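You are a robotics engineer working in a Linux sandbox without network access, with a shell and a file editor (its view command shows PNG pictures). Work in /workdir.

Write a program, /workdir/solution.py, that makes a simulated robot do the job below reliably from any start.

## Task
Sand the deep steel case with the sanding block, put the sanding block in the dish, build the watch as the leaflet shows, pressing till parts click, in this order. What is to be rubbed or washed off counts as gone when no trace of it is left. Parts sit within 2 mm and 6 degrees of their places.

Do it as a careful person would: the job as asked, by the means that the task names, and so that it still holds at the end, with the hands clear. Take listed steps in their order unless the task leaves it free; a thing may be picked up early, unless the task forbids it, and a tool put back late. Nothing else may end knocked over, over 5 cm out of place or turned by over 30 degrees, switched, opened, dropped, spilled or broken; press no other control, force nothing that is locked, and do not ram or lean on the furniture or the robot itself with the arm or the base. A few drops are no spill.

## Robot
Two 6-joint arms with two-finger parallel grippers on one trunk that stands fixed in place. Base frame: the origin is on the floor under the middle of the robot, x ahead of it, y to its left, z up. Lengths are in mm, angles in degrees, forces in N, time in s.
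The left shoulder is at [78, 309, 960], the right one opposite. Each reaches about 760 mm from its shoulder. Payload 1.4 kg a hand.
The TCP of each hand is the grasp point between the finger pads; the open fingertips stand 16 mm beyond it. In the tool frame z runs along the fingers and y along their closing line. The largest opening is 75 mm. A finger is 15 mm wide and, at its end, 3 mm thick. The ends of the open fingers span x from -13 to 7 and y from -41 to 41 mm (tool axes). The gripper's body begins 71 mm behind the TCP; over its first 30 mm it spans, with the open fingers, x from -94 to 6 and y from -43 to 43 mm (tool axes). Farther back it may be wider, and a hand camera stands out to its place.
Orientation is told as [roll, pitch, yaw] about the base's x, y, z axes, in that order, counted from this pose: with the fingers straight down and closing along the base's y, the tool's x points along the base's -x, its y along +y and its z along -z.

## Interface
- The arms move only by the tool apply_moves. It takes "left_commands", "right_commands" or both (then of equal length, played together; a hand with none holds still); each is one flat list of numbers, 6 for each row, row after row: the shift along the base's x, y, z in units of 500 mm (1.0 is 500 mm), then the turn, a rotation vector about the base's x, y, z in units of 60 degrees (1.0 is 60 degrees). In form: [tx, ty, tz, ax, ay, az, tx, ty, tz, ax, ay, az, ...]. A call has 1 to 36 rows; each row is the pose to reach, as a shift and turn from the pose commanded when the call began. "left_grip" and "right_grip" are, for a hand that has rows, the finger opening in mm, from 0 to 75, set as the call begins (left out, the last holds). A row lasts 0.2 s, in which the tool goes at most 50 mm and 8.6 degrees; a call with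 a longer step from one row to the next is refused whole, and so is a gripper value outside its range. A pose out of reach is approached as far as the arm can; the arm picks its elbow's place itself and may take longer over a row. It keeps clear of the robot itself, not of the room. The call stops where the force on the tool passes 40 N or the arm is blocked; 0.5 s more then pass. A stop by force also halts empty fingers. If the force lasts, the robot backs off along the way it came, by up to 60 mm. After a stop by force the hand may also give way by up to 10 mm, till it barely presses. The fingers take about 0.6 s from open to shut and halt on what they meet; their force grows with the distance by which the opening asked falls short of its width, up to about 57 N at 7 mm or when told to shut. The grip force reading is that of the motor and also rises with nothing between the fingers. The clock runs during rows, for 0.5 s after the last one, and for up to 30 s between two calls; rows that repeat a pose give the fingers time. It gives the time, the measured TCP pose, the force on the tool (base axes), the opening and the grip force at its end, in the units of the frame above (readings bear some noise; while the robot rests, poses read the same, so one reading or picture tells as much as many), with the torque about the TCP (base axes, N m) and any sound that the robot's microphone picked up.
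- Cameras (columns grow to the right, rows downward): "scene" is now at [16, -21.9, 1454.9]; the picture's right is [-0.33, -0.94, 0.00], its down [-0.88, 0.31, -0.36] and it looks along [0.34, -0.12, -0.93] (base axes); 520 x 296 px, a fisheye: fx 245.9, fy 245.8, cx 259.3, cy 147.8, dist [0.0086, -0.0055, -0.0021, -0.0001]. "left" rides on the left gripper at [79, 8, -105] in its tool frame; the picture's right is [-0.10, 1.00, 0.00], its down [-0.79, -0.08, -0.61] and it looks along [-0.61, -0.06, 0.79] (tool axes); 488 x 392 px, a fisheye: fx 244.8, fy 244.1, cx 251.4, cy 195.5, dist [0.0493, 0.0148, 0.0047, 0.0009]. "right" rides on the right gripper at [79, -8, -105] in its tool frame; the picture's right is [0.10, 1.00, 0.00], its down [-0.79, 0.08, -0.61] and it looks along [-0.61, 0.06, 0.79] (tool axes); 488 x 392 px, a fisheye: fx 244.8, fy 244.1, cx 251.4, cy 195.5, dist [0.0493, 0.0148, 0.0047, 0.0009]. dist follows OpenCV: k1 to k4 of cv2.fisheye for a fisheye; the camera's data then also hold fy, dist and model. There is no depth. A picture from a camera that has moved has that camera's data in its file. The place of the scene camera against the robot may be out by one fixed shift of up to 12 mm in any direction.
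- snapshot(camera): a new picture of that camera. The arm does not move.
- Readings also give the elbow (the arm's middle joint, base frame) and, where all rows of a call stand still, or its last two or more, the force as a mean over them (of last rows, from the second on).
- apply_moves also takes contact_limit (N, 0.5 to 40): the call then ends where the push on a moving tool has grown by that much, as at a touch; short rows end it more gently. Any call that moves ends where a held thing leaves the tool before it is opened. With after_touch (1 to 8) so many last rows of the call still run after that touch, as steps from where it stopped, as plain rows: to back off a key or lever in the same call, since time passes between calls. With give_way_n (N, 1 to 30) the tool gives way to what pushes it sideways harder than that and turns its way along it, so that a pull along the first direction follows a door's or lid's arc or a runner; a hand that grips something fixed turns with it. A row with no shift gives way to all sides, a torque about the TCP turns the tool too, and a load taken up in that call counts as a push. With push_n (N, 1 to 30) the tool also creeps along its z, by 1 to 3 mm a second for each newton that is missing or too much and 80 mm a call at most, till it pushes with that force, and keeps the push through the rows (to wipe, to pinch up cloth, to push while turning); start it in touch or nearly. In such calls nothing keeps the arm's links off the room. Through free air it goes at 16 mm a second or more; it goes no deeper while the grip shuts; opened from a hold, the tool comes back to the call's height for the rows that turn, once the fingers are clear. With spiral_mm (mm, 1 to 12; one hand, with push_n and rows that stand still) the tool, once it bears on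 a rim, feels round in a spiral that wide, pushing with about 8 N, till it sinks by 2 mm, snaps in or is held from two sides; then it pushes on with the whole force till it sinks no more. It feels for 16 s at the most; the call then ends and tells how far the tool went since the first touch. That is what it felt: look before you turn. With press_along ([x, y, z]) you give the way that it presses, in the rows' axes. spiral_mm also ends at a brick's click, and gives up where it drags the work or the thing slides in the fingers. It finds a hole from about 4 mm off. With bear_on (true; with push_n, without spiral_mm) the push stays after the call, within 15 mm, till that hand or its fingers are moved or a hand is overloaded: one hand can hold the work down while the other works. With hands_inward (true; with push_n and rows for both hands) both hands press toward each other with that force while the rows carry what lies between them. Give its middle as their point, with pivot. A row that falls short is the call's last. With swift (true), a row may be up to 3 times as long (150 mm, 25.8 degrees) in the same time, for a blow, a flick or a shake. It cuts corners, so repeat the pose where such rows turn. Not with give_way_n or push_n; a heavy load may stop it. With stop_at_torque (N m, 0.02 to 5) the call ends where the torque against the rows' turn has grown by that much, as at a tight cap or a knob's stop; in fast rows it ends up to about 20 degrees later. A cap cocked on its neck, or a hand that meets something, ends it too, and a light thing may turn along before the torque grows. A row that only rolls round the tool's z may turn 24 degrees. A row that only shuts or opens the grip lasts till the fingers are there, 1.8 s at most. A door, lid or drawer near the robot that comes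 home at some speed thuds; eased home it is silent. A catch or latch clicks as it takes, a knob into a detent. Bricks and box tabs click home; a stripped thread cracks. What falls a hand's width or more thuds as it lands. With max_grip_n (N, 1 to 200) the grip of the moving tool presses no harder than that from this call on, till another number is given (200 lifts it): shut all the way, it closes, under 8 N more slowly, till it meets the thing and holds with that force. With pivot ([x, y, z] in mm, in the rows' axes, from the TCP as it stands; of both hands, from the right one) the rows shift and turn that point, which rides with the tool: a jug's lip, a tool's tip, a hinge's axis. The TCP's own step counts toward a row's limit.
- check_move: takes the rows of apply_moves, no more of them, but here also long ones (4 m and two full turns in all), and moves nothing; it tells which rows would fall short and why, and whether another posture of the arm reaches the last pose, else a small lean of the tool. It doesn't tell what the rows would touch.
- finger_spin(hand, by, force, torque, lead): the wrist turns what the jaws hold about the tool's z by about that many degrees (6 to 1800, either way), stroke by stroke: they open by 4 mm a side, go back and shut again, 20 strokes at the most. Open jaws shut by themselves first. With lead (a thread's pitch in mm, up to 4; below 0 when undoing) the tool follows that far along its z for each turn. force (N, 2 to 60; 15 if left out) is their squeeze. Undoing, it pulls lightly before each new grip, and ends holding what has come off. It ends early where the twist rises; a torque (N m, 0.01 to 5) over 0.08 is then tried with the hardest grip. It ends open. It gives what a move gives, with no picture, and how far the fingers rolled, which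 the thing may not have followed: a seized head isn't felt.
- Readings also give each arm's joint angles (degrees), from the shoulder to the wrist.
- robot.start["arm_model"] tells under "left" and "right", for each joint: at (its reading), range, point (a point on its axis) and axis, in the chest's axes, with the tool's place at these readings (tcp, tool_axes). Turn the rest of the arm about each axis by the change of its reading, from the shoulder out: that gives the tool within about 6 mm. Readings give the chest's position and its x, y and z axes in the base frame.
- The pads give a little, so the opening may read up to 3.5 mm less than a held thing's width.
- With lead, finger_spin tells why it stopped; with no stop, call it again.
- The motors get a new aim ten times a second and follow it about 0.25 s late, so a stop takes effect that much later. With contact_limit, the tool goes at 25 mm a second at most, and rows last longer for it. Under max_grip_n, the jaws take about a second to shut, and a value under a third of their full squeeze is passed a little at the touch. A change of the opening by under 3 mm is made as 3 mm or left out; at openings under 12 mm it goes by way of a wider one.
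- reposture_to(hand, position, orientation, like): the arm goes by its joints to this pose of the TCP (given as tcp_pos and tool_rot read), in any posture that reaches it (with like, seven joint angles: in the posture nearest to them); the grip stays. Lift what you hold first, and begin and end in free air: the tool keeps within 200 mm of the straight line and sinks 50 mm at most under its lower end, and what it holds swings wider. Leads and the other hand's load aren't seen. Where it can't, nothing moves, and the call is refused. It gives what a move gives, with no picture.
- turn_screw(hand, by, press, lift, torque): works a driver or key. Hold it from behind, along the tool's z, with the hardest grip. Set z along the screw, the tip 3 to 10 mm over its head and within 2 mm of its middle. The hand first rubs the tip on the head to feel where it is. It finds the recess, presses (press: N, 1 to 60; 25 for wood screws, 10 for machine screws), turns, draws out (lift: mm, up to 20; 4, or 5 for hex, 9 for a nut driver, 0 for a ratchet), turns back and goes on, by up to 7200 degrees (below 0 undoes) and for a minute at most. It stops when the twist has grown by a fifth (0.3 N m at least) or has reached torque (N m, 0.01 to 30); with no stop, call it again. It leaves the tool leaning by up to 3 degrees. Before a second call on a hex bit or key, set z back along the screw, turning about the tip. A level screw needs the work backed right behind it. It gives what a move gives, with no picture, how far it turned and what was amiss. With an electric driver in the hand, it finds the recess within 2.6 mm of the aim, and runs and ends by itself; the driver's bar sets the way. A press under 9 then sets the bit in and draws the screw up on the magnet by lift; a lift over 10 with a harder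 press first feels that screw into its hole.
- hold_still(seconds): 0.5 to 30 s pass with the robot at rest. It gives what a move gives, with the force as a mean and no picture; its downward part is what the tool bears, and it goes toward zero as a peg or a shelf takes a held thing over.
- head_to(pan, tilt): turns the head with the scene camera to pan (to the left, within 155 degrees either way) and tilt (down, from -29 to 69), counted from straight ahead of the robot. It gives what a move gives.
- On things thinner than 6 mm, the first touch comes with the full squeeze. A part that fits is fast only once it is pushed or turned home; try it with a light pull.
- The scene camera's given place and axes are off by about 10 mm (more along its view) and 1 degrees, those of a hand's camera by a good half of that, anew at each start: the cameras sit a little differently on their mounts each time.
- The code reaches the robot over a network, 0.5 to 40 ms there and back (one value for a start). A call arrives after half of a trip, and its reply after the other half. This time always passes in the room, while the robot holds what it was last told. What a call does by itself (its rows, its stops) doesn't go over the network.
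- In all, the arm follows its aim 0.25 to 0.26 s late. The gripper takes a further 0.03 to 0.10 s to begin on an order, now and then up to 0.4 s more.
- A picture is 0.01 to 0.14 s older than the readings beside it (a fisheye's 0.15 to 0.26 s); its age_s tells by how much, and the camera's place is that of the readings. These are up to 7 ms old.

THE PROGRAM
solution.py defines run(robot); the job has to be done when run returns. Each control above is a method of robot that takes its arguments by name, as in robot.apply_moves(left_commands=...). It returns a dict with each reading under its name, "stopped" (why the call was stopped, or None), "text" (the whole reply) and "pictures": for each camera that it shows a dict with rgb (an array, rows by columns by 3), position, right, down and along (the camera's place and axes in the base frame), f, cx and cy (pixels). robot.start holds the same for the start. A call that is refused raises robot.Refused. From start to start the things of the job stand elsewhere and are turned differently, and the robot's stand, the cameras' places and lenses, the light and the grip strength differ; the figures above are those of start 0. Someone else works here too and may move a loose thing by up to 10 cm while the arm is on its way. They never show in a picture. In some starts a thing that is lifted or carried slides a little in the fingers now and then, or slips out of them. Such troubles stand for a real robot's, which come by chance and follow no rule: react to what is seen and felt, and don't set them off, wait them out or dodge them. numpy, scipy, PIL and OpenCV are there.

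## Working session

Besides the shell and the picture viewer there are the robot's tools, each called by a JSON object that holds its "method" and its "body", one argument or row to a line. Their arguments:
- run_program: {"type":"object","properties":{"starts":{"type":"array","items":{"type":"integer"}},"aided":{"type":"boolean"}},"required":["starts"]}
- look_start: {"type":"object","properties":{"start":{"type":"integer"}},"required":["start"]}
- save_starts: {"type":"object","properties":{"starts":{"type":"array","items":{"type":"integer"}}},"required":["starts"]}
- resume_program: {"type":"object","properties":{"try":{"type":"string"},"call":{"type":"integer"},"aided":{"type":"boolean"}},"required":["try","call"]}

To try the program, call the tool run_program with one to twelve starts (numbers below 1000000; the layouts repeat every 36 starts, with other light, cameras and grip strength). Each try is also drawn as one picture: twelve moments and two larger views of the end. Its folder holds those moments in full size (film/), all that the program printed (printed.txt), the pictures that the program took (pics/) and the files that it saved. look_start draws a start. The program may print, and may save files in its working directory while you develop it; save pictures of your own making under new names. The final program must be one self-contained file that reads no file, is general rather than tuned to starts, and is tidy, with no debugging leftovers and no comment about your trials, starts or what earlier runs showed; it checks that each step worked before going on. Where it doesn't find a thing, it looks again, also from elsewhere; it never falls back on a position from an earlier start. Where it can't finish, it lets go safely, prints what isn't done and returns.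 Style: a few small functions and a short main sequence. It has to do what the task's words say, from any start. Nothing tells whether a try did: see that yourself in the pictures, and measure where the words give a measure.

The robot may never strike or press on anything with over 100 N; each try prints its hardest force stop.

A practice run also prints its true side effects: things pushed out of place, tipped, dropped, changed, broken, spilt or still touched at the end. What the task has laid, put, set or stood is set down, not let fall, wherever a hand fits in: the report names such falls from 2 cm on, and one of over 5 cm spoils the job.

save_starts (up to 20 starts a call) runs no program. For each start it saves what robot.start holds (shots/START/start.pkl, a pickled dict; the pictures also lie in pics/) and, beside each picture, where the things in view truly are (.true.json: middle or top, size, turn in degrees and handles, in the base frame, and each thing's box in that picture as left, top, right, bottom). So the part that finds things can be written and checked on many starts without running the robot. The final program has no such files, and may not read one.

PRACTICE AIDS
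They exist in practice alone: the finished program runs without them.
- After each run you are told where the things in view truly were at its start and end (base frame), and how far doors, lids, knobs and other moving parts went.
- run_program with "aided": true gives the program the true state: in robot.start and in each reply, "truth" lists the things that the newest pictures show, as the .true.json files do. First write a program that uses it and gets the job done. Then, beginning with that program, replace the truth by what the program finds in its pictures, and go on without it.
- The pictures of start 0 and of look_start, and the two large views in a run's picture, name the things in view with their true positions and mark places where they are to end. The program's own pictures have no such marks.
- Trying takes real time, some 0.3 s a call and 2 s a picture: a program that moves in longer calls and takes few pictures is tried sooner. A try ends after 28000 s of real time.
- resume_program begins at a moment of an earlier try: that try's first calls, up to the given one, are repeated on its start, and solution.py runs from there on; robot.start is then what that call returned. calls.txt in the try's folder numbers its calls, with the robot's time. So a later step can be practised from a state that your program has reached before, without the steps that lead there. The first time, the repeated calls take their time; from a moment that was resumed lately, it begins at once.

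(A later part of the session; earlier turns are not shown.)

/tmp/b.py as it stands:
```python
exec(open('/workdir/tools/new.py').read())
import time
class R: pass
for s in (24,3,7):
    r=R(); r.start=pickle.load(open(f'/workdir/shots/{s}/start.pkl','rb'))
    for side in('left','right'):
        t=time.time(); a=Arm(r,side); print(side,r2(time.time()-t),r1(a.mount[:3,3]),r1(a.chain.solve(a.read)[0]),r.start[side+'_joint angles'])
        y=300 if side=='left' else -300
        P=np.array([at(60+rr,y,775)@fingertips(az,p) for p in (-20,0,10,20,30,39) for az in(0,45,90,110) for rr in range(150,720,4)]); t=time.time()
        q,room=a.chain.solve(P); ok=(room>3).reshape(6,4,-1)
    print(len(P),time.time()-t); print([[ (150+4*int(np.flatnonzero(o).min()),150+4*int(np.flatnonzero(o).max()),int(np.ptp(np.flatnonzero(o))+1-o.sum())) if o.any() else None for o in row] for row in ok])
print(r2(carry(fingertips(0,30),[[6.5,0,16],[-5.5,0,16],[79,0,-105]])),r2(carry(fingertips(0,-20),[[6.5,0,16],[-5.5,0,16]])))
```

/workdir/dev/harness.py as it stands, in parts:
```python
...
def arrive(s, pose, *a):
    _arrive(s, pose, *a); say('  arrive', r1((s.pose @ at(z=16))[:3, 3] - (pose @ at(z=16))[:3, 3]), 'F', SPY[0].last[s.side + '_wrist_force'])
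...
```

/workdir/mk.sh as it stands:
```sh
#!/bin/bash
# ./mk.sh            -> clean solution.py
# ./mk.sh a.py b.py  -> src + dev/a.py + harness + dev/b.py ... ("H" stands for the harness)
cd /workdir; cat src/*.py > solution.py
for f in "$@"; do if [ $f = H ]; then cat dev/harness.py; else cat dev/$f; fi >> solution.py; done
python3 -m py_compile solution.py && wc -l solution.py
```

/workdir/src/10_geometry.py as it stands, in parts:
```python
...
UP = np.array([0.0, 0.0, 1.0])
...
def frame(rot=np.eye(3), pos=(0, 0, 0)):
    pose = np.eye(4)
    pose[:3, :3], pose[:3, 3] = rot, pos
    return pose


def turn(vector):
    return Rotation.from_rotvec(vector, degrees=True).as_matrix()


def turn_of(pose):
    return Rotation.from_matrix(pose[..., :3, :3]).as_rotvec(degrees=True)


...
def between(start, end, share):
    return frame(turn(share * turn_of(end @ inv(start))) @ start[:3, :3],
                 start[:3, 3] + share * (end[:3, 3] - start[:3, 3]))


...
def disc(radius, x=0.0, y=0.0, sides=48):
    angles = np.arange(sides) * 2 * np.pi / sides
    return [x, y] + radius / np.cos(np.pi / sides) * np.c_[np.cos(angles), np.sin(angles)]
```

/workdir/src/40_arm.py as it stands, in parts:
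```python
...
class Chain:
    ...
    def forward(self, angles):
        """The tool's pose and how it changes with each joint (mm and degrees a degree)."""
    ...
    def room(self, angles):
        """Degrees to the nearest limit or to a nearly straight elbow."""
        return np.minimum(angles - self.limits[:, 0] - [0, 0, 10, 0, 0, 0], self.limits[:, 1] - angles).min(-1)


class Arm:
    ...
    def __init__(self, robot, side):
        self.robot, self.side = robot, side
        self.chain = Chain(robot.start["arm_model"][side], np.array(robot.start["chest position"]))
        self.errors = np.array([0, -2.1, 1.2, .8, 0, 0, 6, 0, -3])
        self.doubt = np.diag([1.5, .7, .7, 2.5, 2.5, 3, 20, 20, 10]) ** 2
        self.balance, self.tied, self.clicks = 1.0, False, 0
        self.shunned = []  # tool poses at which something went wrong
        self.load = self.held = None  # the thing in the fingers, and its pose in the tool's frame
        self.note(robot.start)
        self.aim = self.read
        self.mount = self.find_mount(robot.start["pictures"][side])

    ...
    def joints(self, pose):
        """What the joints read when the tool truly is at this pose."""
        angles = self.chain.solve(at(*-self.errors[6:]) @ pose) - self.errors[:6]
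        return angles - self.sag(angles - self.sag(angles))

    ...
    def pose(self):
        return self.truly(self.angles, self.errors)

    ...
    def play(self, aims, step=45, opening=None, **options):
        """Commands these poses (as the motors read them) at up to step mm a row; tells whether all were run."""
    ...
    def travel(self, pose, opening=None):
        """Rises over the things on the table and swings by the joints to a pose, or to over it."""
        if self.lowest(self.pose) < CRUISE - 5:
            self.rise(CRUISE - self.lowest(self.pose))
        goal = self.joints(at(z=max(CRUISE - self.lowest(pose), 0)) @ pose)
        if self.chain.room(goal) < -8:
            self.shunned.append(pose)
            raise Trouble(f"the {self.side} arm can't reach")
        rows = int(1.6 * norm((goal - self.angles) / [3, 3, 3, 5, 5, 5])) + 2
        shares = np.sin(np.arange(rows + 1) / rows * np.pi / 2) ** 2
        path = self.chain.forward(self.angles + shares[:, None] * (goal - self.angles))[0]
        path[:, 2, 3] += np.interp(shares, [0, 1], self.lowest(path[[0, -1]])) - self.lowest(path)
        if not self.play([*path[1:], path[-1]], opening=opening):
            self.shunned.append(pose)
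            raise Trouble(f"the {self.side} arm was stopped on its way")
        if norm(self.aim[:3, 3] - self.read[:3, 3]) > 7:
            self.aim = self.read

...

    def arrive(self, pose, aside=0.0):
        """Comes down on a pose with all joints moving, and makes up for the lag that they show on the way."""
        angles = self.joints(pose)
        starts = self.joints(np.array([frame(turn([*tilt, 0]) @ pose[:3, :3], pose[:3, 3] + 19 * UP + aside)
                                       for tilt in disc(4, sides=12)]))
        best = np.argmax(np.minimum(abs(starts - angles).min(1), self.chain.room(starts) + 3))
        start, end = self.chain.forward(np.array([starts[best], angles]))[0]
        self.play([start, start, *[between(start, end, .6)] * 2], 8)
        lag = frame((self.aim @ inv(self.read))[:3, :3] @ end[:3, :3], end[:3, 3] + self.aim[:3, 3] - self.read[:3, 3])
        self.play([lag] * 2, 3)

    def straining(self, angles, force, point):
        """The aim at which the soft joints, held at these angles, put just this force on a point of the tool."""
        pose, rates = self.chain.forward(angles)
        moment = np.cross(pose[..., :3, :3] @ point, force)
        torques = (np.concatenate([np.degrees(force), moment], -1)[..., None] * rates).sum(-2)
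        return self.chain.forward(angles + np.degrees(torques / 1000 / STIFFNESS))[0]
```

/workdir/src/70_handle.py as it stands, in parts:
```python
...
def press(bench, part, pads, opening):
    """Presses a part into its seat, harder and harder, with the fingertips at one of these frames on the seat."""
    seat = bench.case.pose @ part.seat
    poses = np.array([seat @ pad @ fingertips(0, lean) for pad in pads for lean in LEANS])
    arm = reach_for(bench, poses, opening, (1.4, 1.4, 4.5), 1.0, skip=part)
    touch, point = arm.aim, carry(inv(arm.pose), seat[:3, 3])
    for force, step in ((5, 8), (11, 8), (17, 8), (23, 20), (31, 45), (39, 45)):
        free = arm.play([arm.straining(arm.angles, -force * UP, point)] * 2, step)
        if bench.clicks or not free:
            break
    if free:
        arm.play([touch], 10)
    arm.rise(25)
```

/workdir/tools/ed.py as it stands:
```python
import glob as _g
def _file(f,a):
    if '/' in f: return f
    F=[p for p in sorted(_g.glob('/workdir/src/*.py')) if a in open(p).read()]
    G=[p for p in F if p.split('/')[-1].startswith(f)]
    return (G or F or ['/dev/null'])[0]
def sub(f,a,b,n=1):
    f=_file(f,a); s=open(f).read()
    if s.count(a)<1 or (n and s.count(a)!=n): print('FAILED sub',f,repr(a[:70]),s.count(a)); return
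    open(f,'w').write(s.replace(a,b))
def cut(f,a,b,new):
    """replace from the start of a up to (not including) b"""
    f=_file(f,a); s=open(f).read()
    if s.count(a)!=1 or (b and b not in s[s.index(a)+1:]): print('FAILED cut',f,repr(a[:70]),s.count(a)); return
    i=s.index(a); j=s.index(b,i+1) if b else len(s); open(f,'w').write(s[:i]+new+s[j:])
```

```bash
cd /workdir && cat src/80_job.py dev/harness.py dev/nosand.py; cat rs lg
```

```text
# ------------------------------------------------------------------ the job

def turns(place, step=30):
    return np.array([place @ at(yaw=yaw) for yaw in range(0, 360, step)])


ON_RIM, IN_DISH = turns(at(z=RIM)), turns(at(z=DISH_FLOOR))


def watch_case(bench, sides=(1, -1)):
    """Measures how the case is turned in the holder, from one of these ends of it; gives the view."""
    view = look_at(bench, bench.case.pose[:3, 3], [(x, side * y, 165) for x, y in ALONG_LUGS for side in sides])
    bench.case.pose = turned_to_lugs(view, bench.case, bench.holder.pose @ at(z=CASE_FOOT))
    return view


def rust_map(bench):
    """A picture of the case's floor in which rust is bright."""
    view = watch_case(bench)
    x, y = np.mgrid[-18:18:.5, -18:18:.5]
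    points = carry(bench.case.pose, np.dstack([x, y, 0 * x + 2.6]))
    pixels, eye = view.project(points), carry(inv(bench.case.pose), view.pose[:3, 3])
    over_rim = np.dstack([x, y]) + eye[:2] * (RIM - 2.6) / eye[2]
    shown = (view.shows(pixels) & (np.hypot(x, y) < 16.5) & (norm(over_rim, axis=2) < 17)).astype(np.float32)
    red, _, blue = cv2.GaussianBlur(view.sample(pixels), (0, 0), 1.2).transpose(2, 0, 1)
    brown = (red - blue) / (red + blue + 1)
    return shown * (brown - cv2.GaussianBlur(brown * shown, (0, 0), 6) / (cv2.GaussianBlur(shown, (0, 0), 6) + 1e-6))


def rust_left(before, now):
    """The share of the first map's rust that the worst side of the case still has."""
    x, y = np.mgrid[-18:18:.5, -18:18:.5]
    sides = [abs(wrap(np.degrees(np.arctan2(y, x)) - side)) < 50 for side in range(0, 360, 45)]
    return max((before * now)[side].sum() / ((before ** 2)[side].sum() + .1 * (before ** 2).sum()) for side in sides)


def rub(arm, rim, loops, force=9.0):
    """Moves the block round on the case's rim. It leans a little into the offset, so that its trailing end is free."""
    phases = np.linspace(0, 2 * np.pi, 8, endpoint=False)
    offsets = np.c_[5 * np.sin(phases), -11 * np.cos(phases), 0 * phases]
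    headings = np.c_[5 * np.cos(phases), 11 * np.sin(phases), 0 * phases]
    aims = []
    for offset, heading in zip(offsets, headings):
        pose = rim @ frame(turn([0, .3 * offset[0], 0]), offset) @ inv(arm.held)
        push = force * (.33 * rim[:3, :3] @ heading / norm(heading) - UP)
        aims.append(arm.straining(arm.joints(pose), push, arm.held[:3, 3]))
    touch = arm.aim
    done = arm.play([arm.straining(arm.angles, -force * UP, arm.held[:3, 3])], 12) and arm.play(aims * loops)
    arm.play([arm.straining(arm.joints(rim @ inv(arm.held)), -force * UP, arm.held[:3, 3])] * 2, 12)
    arm.play([touch], 12)
    arm.rise(15)
    if not done:
        raise Trouble("the block caught on the case")


def sand_once(bench):
    arm, place = fetch(bench, bench.block, bench.case, ON_RIM, then=bench.dish.pose @ IN_DISH)
    land(bench, arm, bench.case, place, (1.3, 1.3, 4))
    rub(arm, bench.case.pose @ place, 27)


def sand(bench):
    """Sands till the rust no longer shows, and half as long again for its last traces."""
    persist(fetch, bench, bench.block, bench.case, ON_RIM, 0.0, bench.dish.pose @ IN_DISH)
    before, rounds = persist(rust_map, bench), 0
    while rounds < 3 or rust_left(before, persist(rust_map, bench)) > .12:
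        persist(sand_once, bench)
        rounds += 1
        if rounds > 14:
            raise Trouble("the rust does not come off")
    for _ in range(rounds // 2 + 1):
        persist(sand_once, bench)


def clear_dish(bench):
    """Lays a strap that is in the way on the bare table."""
    for strap in (bench.buckle, bench.tail):
        if strap.pose is None or bench.dish.pose is None:
            continue
        points = carry(inv(bench.dish.pose) @ strap.pose, strap.edges[:, :3])
        if bench.holding(strap) or (norm(points[:, :2], axis=1) < 36).any():
            spots = inv(bench.holder.pose) @ free_spots(bench, strap)
            arm, place = fetch(bench, strap, bench.holder, spots)
            set_aside(bench, arm, bench.holder.pose @ place)


def put_block_away(bench):
    if bench.dish.pose is None:
        search(bench, bench.dish)
    arm, place = fetch(bench, bench.block, bench.dish, IN_DISH)
    land(bench, arm, bench.dish, place, 3.5)
    let_go(arm)
    if not bench.detect([bench.look(arm)], bench.block) or apart(bench.block.pose, bench.dish.pose) > 15:
        raise Trouble("the block is not in the dish")


def lay_on_case(bench, part, places, within, extra=0.0):
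    """Sets a part down at one of these places and makes sure, from elsewhere too, that it lies in its seat."""
    arm, place = fetch(bench, part, bench.case, at(z=part.drop) @ places, extra)
    land(bench, arm, bench.case, place, within)
    let_go(arm)
    for eye in (None, *CLOSE_UP):
        view = look_at(bench, part.middle, [eye]) if eye else bench.look(arm)
        if part in view.things and bench.seated(part, part.pose):
            return
    raise Trouble(f"the {part.name} is not in its seat")


def drop_in(bench, part, places):
    """The ring and the dial lie loose on the floor of the case."""
    lay_on_case(bench, part, places, (.9, .9, 2.5))
    bench.fitted(part)


def click_in(bench, part, pad_sets, opening):
    for pads in pad_sets:
        if not bench.clicks:
            press(bench, part, pads, opening)
    if not bench.clicks:
        raise Trouble(f"the {part.name} did not click")
    bench.fitted(part)


def fit_cover(bench, part, height, opening):
    lay_on_case(bench, part, turns(part.seat), (.8, .8, 4))
    click_in(bench, part, [turns(at(z=height), 15)] * 2, opening)


def straighten(bench, side):
    """Turns the case by its bezel till the lugs at this end point along the bar that is to bear the strap."""
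    for _ in range(4):
        watch_case(bench, [side])
        askew = yaw_of(inv(bench.holder.pose) @ bench.case.pose)
        if abs(askew) < 2.2 or any(arm.load for arm in bench.arms):
            return
        bezel = bench.case.pose @ bench.bezel.seat
        poses = np.array([bezel @ grip @ fingertips(0, lean) for grip in bench.bezel.grips for lean in LEANS])
        arm = reach_for(bench, at(z=-1.5) @ poses, bench.bezel.width + 9, (1.4, 1.4, 2), skip=bench.bezel)
        arm.grip(0, 8, max_grip_n=8)
        twist = inv(arm.pose) @ bezel @ at(0, 0, -2, -askew) @ inv(bezel) @ arm.pose
        arm.play([arm.aim @ between(np.eye(4), twist, share) for share in (.25, .5, .75, 1, 1)])
        arm.grip(bench.bezel.width + 9, 5)
        arm.rise(25)


def strap_pads(rise):
    """One fingertip goes on the strap; the other, higher by rise, goes on the glass and keeps the case from tipping."""
    slope = frame(turn([0, np.degrees(np.arcsin(rise / 40.6)), 0]))
    return [at(9, 0, 5.3, swing) @ slope @ at(-20.3, yaw=yaw) for swing in range(-12, 13, 6) for yaw in (90, -90)]


def fit_strap(bench, strap):
    straighten(bench, np.sign(strap.seat[1, 3]))
    rolls = np.array([0, 7, -7, 14, -14])
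    lay_on_case(bench, strap, strap.seat @ np.array([frame(turn([roll, 0, 0])) for roll in rolls]), (.45, 1, 2.5), abs(rolls) / 2)
    click_in(bench, strap, [strap_pads(11), strap_pads(12.5)], 38)


def finish(bench):
    """Sets down what is still held and takes the hands away."""
    for arm in bench.arms:
        try:
            if arm.load:
                spots = inv(bench.holder.pose) @ free_spots(bench, arm.load)
                set_aside(bench, arm, bench.holder.pose @ fetch(bench, arm.load, bench.holder, spots)[1])
            arm.park()
        except Trouble as trouble:
            print(f"the {arm.side} hand is not clear: {trouble}")


def run(robot):
    bench = Bench(robot)
    steps = [("finding the things", survey), ("clearing the dish", clear_dish), ("sanding the case", sand),
             ("putting the block in the dish", put_block_away),
             ("looking at the case", watch_case),
             ("fitting the ring", drop_in, bench.ring, turns(bench.ring.seat)),
             ("fitting the dial", drop_in, bench.dial, bench.dial.seat[None]),
             ("fitting the glass", fit_cover, bench.glass, 5, 8),
             ("fitting the bezel", fit_cover, bench.bezel, 6.8, 39),
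             ("fitting the buckle strap", fit_strap, bench.buckle), ("fitting the tail strap", fit_strap, bench.tail)]
    for number, (name, step, *arguments) in enumerate(steps):
        try:
            persist(step, bench, *arguments)
        except Trouble as trouble:
            print(f"{trouble}; not done: {', '.join(name for name, *_ in steps[number:])}")
            break
    finish(bench)

# ================================================================== DEV HARNESS
import pickle, builtins, functools, time, traceback
np.set_printoptions(linewidth=220, suppress=True, formatter={'float': lambda x: f'{x:g}'})
_out = open('log.txt', 'w'); LOG = []; TRUTH = {}; CLOCK = [0]; DEPTH = [0]; BENCH = []; SPY = []; QUIET = [True]; CALLS = [0]
def r1(x): return np.round(x, 1)
def r2(x): return np.round(x, 2)
def say(*a): builtins.print(f'{CLOCK[0]:6.1f}', ' ' * DEPTH[0], *a, file=_out, flush=True)
def print(*a): say('PRINT', *a); builtins.print(*a)
def P(T):
    h = BENCH[0].holder.pose if BENCH else None; p = T[:3, 3] - (0 if T[2, 3] < 300 else (0, 0, TABLE) if h is None else h[:3, 3])
    return f'({p[0]:.1f} {p[1]:.1f} {p[2]:.1f} y{yaw_of(T):.1f} t{min(tilt_of(T),180-tilt_of(T)):.1f})'
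def show(x):
    if isinstance(x, Thing): return x.name
    if isinstance(x, Arm): return x.side
    if isinstance(x, View): return f'#{getattr(x,"index","?")}'
    if isinstance(x, np.ndarray): return P(x) if x.shape == (4, 4) else str(r2(x)) if x.size < 8 else '.'
    if isinstance(x, (list, tuple)): return '[' + ' '.join(map(show, x)) + ']' if len(x) < 5 else '.'
    if isinstance(x, (float, np.floating)): return f'{x:.2f}'
    return str(x) if isinstance(x, (int, str, bool, np.bool_, type(None))) else '.'
def traced(f, name, quiet=False):
    @functools.wraps(f)
    def g(*a, **k):
        if not quiet: say('>', name, *[show(x) for x in a if show(x) != '.'], f'@{CALLS[0]}')
        DEPTH[0] += 1
        try: r = f(*a, **k)
        except Exception as e: DEPTH[0] -= 1; say('!', name, repr(e)); raise
        DEPTH[0] -= 1
        if quiet: say('=', name, *[show(x) for x in a if show(x) != '.'], '->', show(r))
        elif r is not None: say('<', name, show(r))
        return r
    return g
NAMES = {'holder': 'deep steel case', 'case': 'deep steel case', 'parts board': 'watch parts board', 'dial': 'dial movement', 'glass': 'domed watch glass', 'bezel': 'fluted bezel'}
MID = {'glass': 2.6, 'movement ring': 2.25, 'dial': 3.6, 'bezel': 3.5, 'sanding block': 11, 'dish': 7.2, 'parts board': 9.5, 'strap rest': 8.5}
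def true_text(name, pose=None):
    t = SPY[0].seen.get(NAMES.get(name, name))
    if not t or 'centre' not in t: return ''
    if pose is None or not HOLDER or BENCH[0].holder.pose is None: return f"T[{t['centre'][0]:.0f} {t['centre'][1]:.0f} {t['foot_top_z'][0]-740:.0f}..{t['foot_top_z'][1]-740:.0f} yaw {t.get('yaw')} tilt {t.get('tilt')}]"
    mid = carry(pose, {'tail strap': (56.7, 0, 1.8), 'buckle strap': (42.7, 0, 2), 'case': (2.2, 0, 5.9)}.get(name, (0, 0, MID.get(name, 0))))
    rel = np.array(t['centre']) - HOLDER[0]; err = mid - BENCH[0].holder.pose[:3, 3] - rel
    dy = wrap(yaw_of(pose) - t.get('yaw', 0) - {'dial': 90, 'case': 90, 'buckle strap': 180}.get(name, 0))
    if name not in ('dial', 'tail strap', 'buckle strap'): dy = (dy + 90) % 180 - 90
    ytxt = '' if name in ('glass', 'bezel', 'movement ring') else f' {dy:.1f}d'
    return f"T[{rel[0]:.0f} {rel[1]:.0f} {t['foot_top_z'][0]-740:.0f}..{t['foot_top_z'][1]-740:.0f} y{t.get('yaw'):.0f} t{t.get('tilt'):.0f}] E[{err[0]:.1f} {err[1]:.1f} {err[2]:.1f}{ytxt}]"
HOLDER = []
class Spy:
    def __init__(s, robot): s.robot = robot; s.start = robot.start; s.Refused = robot.Refused; s.truth(robot.start); SPY.append(s)
    def truth(s, d):
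        s.seen = {t['name']: t for t in d.get('truth') or [] if 'centre' in t or 'top' in t}; TRUTH.update(s.seen)
        c = s.seen.get('deep steel case')
        if c and not HOLDER: HOLDER.append(np.array([round((c['centre'][0] - 22) / 50) * 50 + 19.8, round(c['centre'][1] / 50) * 50, 740]))
    def snapshot(s, **k):
        d = s.robot.snapshot(**k); s.truth(d); CALLS[0] += 1; return d
    def hold_still(s, **k):
        d = s.robot.hold_still(**k); CLOCK[0] = d['clock']; CALLS[0] += 1
        if 'heard' in d['text']: say('   TEXT', [l for l in d['text'].split('\n') if 'heard' in l])
        return d
    def apply_moves(s, **k):
        d = s.robot.apply_moves(**k); CLOCK[0] = d['clock']; s.last = d; CALLS[0] += 1
        extra = [l for l in d['text'].split('\n') if not l.startswith(('left_', 'right_', 'chest', 'head', 'clock', 'left joints', 'right joints', 'stops so far')) and 'joints allow' not in l]
        side = 'left' if 'left_commands' in k else 'right'
        if extra: say('   TEXT', extra, d[side + '_wrist_force'], 'width', d[side + '_grip_width'])
        return d
_look = Arm.look
def look(s, *a, **k):
    v = _look(s, *a, **k); v.index = len(LOG); st = [f.name for f in traceback.extract_stack()]
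    v.entry = dict(pic=v.picture, side=s.side, read=s.read, errors=s.errors, angles=s.angles, mount=s.mount, width=s.width, balance=s.balance, aim=s.aim,
        truth=dict(s.robot.seen), clock=CLOCK[0], tag='/'.join(n for n in st[-14:] if n in TAGS), load=s.load and s.load.name, held=s.held, fits=[], view=v,
        things={t.name: t.pose for t in BENCH[0].things})
    LOG.append(v.entry); return v
Arm.look = look
_fit = View.fit
def fit(s, thing, guess, *a, **k):
    pose, q = _fit(s, thing, guess, *a, **k)
    if hasattr(s, 'entry'):
        s.entry['fits'].append((thing.name, guess, pose, q, s.pose)); d = inv(guess) @ pose; s.last_fit = (q, d)
    return pose, q
View.fit = fit
_init = Bench.__init__
def init(s, robot): BENCH.append(s); _init(s, robot)
Bench.__init__ = init
def dtext(d): return f'{r1(d[:3,3])}{r1(turn_of(d))}'
_blook = Bench.look
def blook(s, arm):
    e0 = arm.pose; h0 = arm.held; v = _blook(s, arm); F = v.entry['fits']; h = [f for f in F if f[0] == 'holder']
    if arm.load: F = [f for f in F if f[0] == arm.load.name]
    txt = f'look #{v.index} {arm.side} {P(arm.pose @ at(z=16))} holder {max([f[3] for f in h], default=0):.2f} shift {r1(arm.pose[:3,3]-e0[:3,3])}'
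    if arm.load: txt += f' | load q {F[-1][3]:.2f} d {dtext(inv(h0) @ arm.held)} at {P(arm.load.pose)} {true_text(arm.load.name, arm.load.pose)}'
    say(txt); return v
Bench.look = blook
_bfit = Bench.fit; SCORES = []
def bfit(s, view, thing, guess, *a):
    r = _bfit(s, view, thing, guess, *a); SCORES.append((r[0], view.last_fit[0] if hasattr(view, 'last_fit') else 0, r[1], view.index)); return r
Bench.fit = bfit
_detect = Bench.detect
def detect(s, views, thing, anywhere=True):
    del SCORES[:]; old = thing.pose; r = _detect(s, views, thing, anywhere); S = sorted(SCORES, key=lambda f: -f[0])
    if S and not anywhere and not any(n in [f.name for f in traceback.extract_stack()] for n in ('take', 'land', 'lay_on_case')) : pass
    elif S and not anywhere and norm(thing.middle - BENCH[0].active.pose[:3, 3]) > 60: pass
    elif S:
        nxt = [f[0] for f in S if apart(f[2], S[0][2]) > 10][:1]
        say(f'  detect {thing.name} {"any" if anywhere else ""} {"ok" if r else "NO"} #{S[0][3]} {S[0][0]:.2f} q {S[0][1]:.2f} next {r2(nxt)} {P(S[0][2])}', true_text(thing.name, S[0][2]))
    else: say(f'  detect {thing.name} nothing')
    return r
Bench.detect = detect
_wc = watch_case
def watch_case(b, *a):
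    v = _wc(b, *a); say('  case', P(b.case.pose), true_text('case', b.case.pose)); return v
_arrive = Arm.arrive
def arrive(s, pose, *a):
    _arrive(s, pose, *a); say('  arrive', r1((s.pose @ at(z=16))[:3, 3] - (pose @ at(z=16))[:3, 3]), 'F', SPY[0].last[s.side + '_wrist_force'])
Arm.arrive = arrive
_route = route
def route(bench, thing, *a):
    t = time.process_time(); arm, hold, goal = _route(bench, thing, *a)
    say(f'route {thing.name} {arm.side} tool {P(thing.pose @ hold)} lean {-np.degrees(np.arcsin(hold[2,0])):.0f} goal {show(goal)} cpu {time.process_time()-t:.1f}'); return arm, hold, goal
TAGS = 'survey search look_at hover take land let_go set_aside fetch press rust_map rub sand_once sand clear_dish put_block_away drop_in click_in fit_cover straighten fit_strap finish'.split()
for _n in TAGS:
    if _n in globals() and _n not in ('look_at', 'hover', 'fetch'): globals()[_n] = traced(globals()[_n], _n)
TAGS += ['settle', 'lay_on_case']
rust_left = traced(rust_left, 'rust_left', True)
def tr(tag):
    S = SPY[0].seen; out = []
    for n in ('deep steel case', 'dial movement', 'domed watch glass', 'fluted bezel', 'buckle strap', 'tail strap'):
        t = S.get(n)
        if t and HOLDER and norm((t['centre'] - HOLDER[0])[:2]) < (100 if 'strap' in n else 30):
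            c = np.subtract(t['centre'], HOLDER[0]); z = np.subtract(t['foot_top_z'], 740)
            out.append(f"{n.split()[0 if 'strap' in n or 'dial' in n else -1]} {c[0]:.0f},{c[1]:.0f} y{t['yaw']:.0f} t{t['tilt']:.0f} z{z[0]:.0f}..{z[1]:.0f}")
    say('TR', tag, ' | '.join(out))
_press = press
def press(b, part, *a):
    tr('before'); _press(b, part, *a); b.active.look(); tr(f'after clicks {b.clicks}')
STATES = []; STEP = [0]; _persist = persist
def state_of(b):
    return dict(call=CALLS[0], step=STEP[0], clock=CLOCK[0], holder=HOLDER[:], start=b.start0, bare=np.packbits(b.bare), active=b.active and b.active.side,
        loose=[t.name for t in b.parts], things={t.name: {k: v for k, v in vars(t).items() if k in ('pose', 'fitted')} for t in b.things},
        arms=[{k: (v and v.name if k == 'load' else list(v) if isinstance(v, list) else v) for k, v in vars(a).items() if k not in ('robot', 'chain')} for a in b.arms])
def persist(step, *a, **k):
    if [f.name for f in traceback.extract_stack()].count('persist') > 1 or traceback.extract_stack()[-2].name != 'run': return _persist(step, *a, **k)
    STEP[0] += 1
    if RESUME and STEP[0] < RESUME['step']: return
    if STEP[0] > LAST_STEP: return
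    STATES.append(state_of(BENCH[0])); say(f'STEP {STEP[0]} @{CALLS[0]}')
    return _persist(step, *a, **k)
RESUME = None; LAST_STEP = 99
_init2 = Bench.__init__
def init2(s, robot):
    if not RESUME:
        s.start0 = {k: v for k, v in robot.start.items() if k in ('arm_model', 'chest position')}; return _init2(s, robot)
    R = RESUME; robot.start = {**robot.start, **R['start'], 'pictures': {'left': 0, 'right': 0}}; s.start0 = R['start']
    f, n = Arm.find_mount, Arm.note; Arm.find_mount = lambda a, p: None; Arm.note = lambda a, r: setattr(a, 'read', None)
    _init2(s, robot); Arm.find_mount, Arm.note = f, n
    T = {t.name: t for t in s.things}; HOLDER[:] = R['holder']; CALLS[0] = R['call']; CLOCK[0] = R['clock']
    for n, d in R['things'].items(): vars(T[n]).update(d)
    for a, d in zip(s.arms, R['arms']): vars(a).update({'clicks': 0, **d}); a.load = a.load and T[a.load]
    s.parts = [T[n] for n in R['loose']]; s.bare = np.unpackbits(R['bare'])[:s.bare.size].reshape(s.bare.shape); s.active = next((a for a in s.arms if a.side == R['active']), None)
Bench.__init__ = init2
_run = run
def run(robot):
    t = time.process_time()
    try: _run(Spy(robot))
    except Exception: say(traceback.format_exc()); builtins.print('CRASH', traceback.format_exc().splitlines()[-1])
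    finally:
        say('END cpu', time.process_time() - t)
        for e in LOG: v = e.pop('view'); e['pose'] = v.pose; e['balance'] = v.balance
        pickle.dump(LOG, open('log.pkl', 'wb')); pickle.dump(STATES, open('states.pkl', 'wb'))

def sand(bench): pass
#!/bin/bash
# ./rs RUN START STEP [LAST_STEP] : append the saved state to solution.py (after ./mk.sh ... H) and tell the call number
cd /workdir; python3 - "$@" <<'P'
import sys,pickle,zlib,base64
run,start,step=map(int,sys.argv[1:4]); S=[s for s in pickle.load(open(f'runs/{run:03d}_start{start}/states.pkl','rb')) if s['step']==step][0]
open('solution.py','a').write(f"\nimport zlib,base64\nRESUME=pickle.loads(zlib.decompress(base64.b64decode({base64.b64encode(zlib.compress(pickle.dumps(S)))!r})))\nLAST_STEP={sys.argv[4] if len(sys.argv)>4 else 99}\n")
print(f'try {run:03d}_start{start} call',S['call'])
P
#!/bin/bash
# lg run start 'pattern' nlines [occurrence] [exclude]
f=$(printf "/workdir/runs/%03d_start%d/log.txt" $((10#$1)) $2)
n=$(grep -n -- "$3" $f | sed -n "${5:-1}p" | cut -d: -f1)
tail -n +$n $f | grep -v -- "${6:-^zzz}" | head -${4:-30} | sed 's/  */ /g; s/\.0 / /g; s/-0 /0 /g' | cut -c1-${W:-200}
```

```bash
cd /workdir && cat > /tmp/e.py <<'E'
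exec(open('tools/ed.py').read())
cut('40','    def arrive(self','    def straining(', '''    def arrive(self, pose, aside=0.0):
        """Comes down on a pose with all joints moving, and makes up for the lag that they show on the way."""
        angles = self.joints(pose)
        starts = self.joints(np.array([frame(turn([*tilt, 0]) @ pose[:3, :3], pose[:3, 3] + 21 * UP + aside)
                                       for tilt in disc(4.4, sides=12)]))
        best = np.argmax(np.minimum(abs(starts - angles).min(1), self.chain.room(starts) + 3))
        start, end = self.chain.forward(np.array([starts[best], angles]))[0]
        self.play([start] * 2, 8)
        for share in (.35, .65):
            self.play([between(start, end, share)] * 2, 4)
            self.lags.append([*(self.aim - self.read)[:3, 3], *turn_of(self.aim @ inv(self.read))])
        lag = np.mean(self.lags[-6:], 0)
        self.play([frame(turn(lag[3:]) @ end[:3, :3], end[:3, 3] + lag[:3])] * 2, 3)

''')
sub('40','''        self.shunned = []  # tool''','''        self.lags = []  # by how much the tool trailed its aim when it came down here
        self.shunned = []  # tool''')
sub('40','''        if norm(self.aim[:3, 3] - self.read[:3, 3]) > 7:''','''        self.lags = []
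        if norm(self.aim[:3, 3] - self.read[:3, 3]) > 7:''')
sub('70','(1.4, 1.4, 4.5), 1.0, skip=part)','(1.8, 1.8, 3.5), -.8, skip=part)')
E
python3 /tmp/e.py; sed -i "s/vars(a).update({'clicks': 0, \*\*d})/vars(a).update({'clicks': 0, 'lags': [], **d})/" dev/harness.py; ./mk.sh nosand.py H
```

```text
1591 solution.py
```

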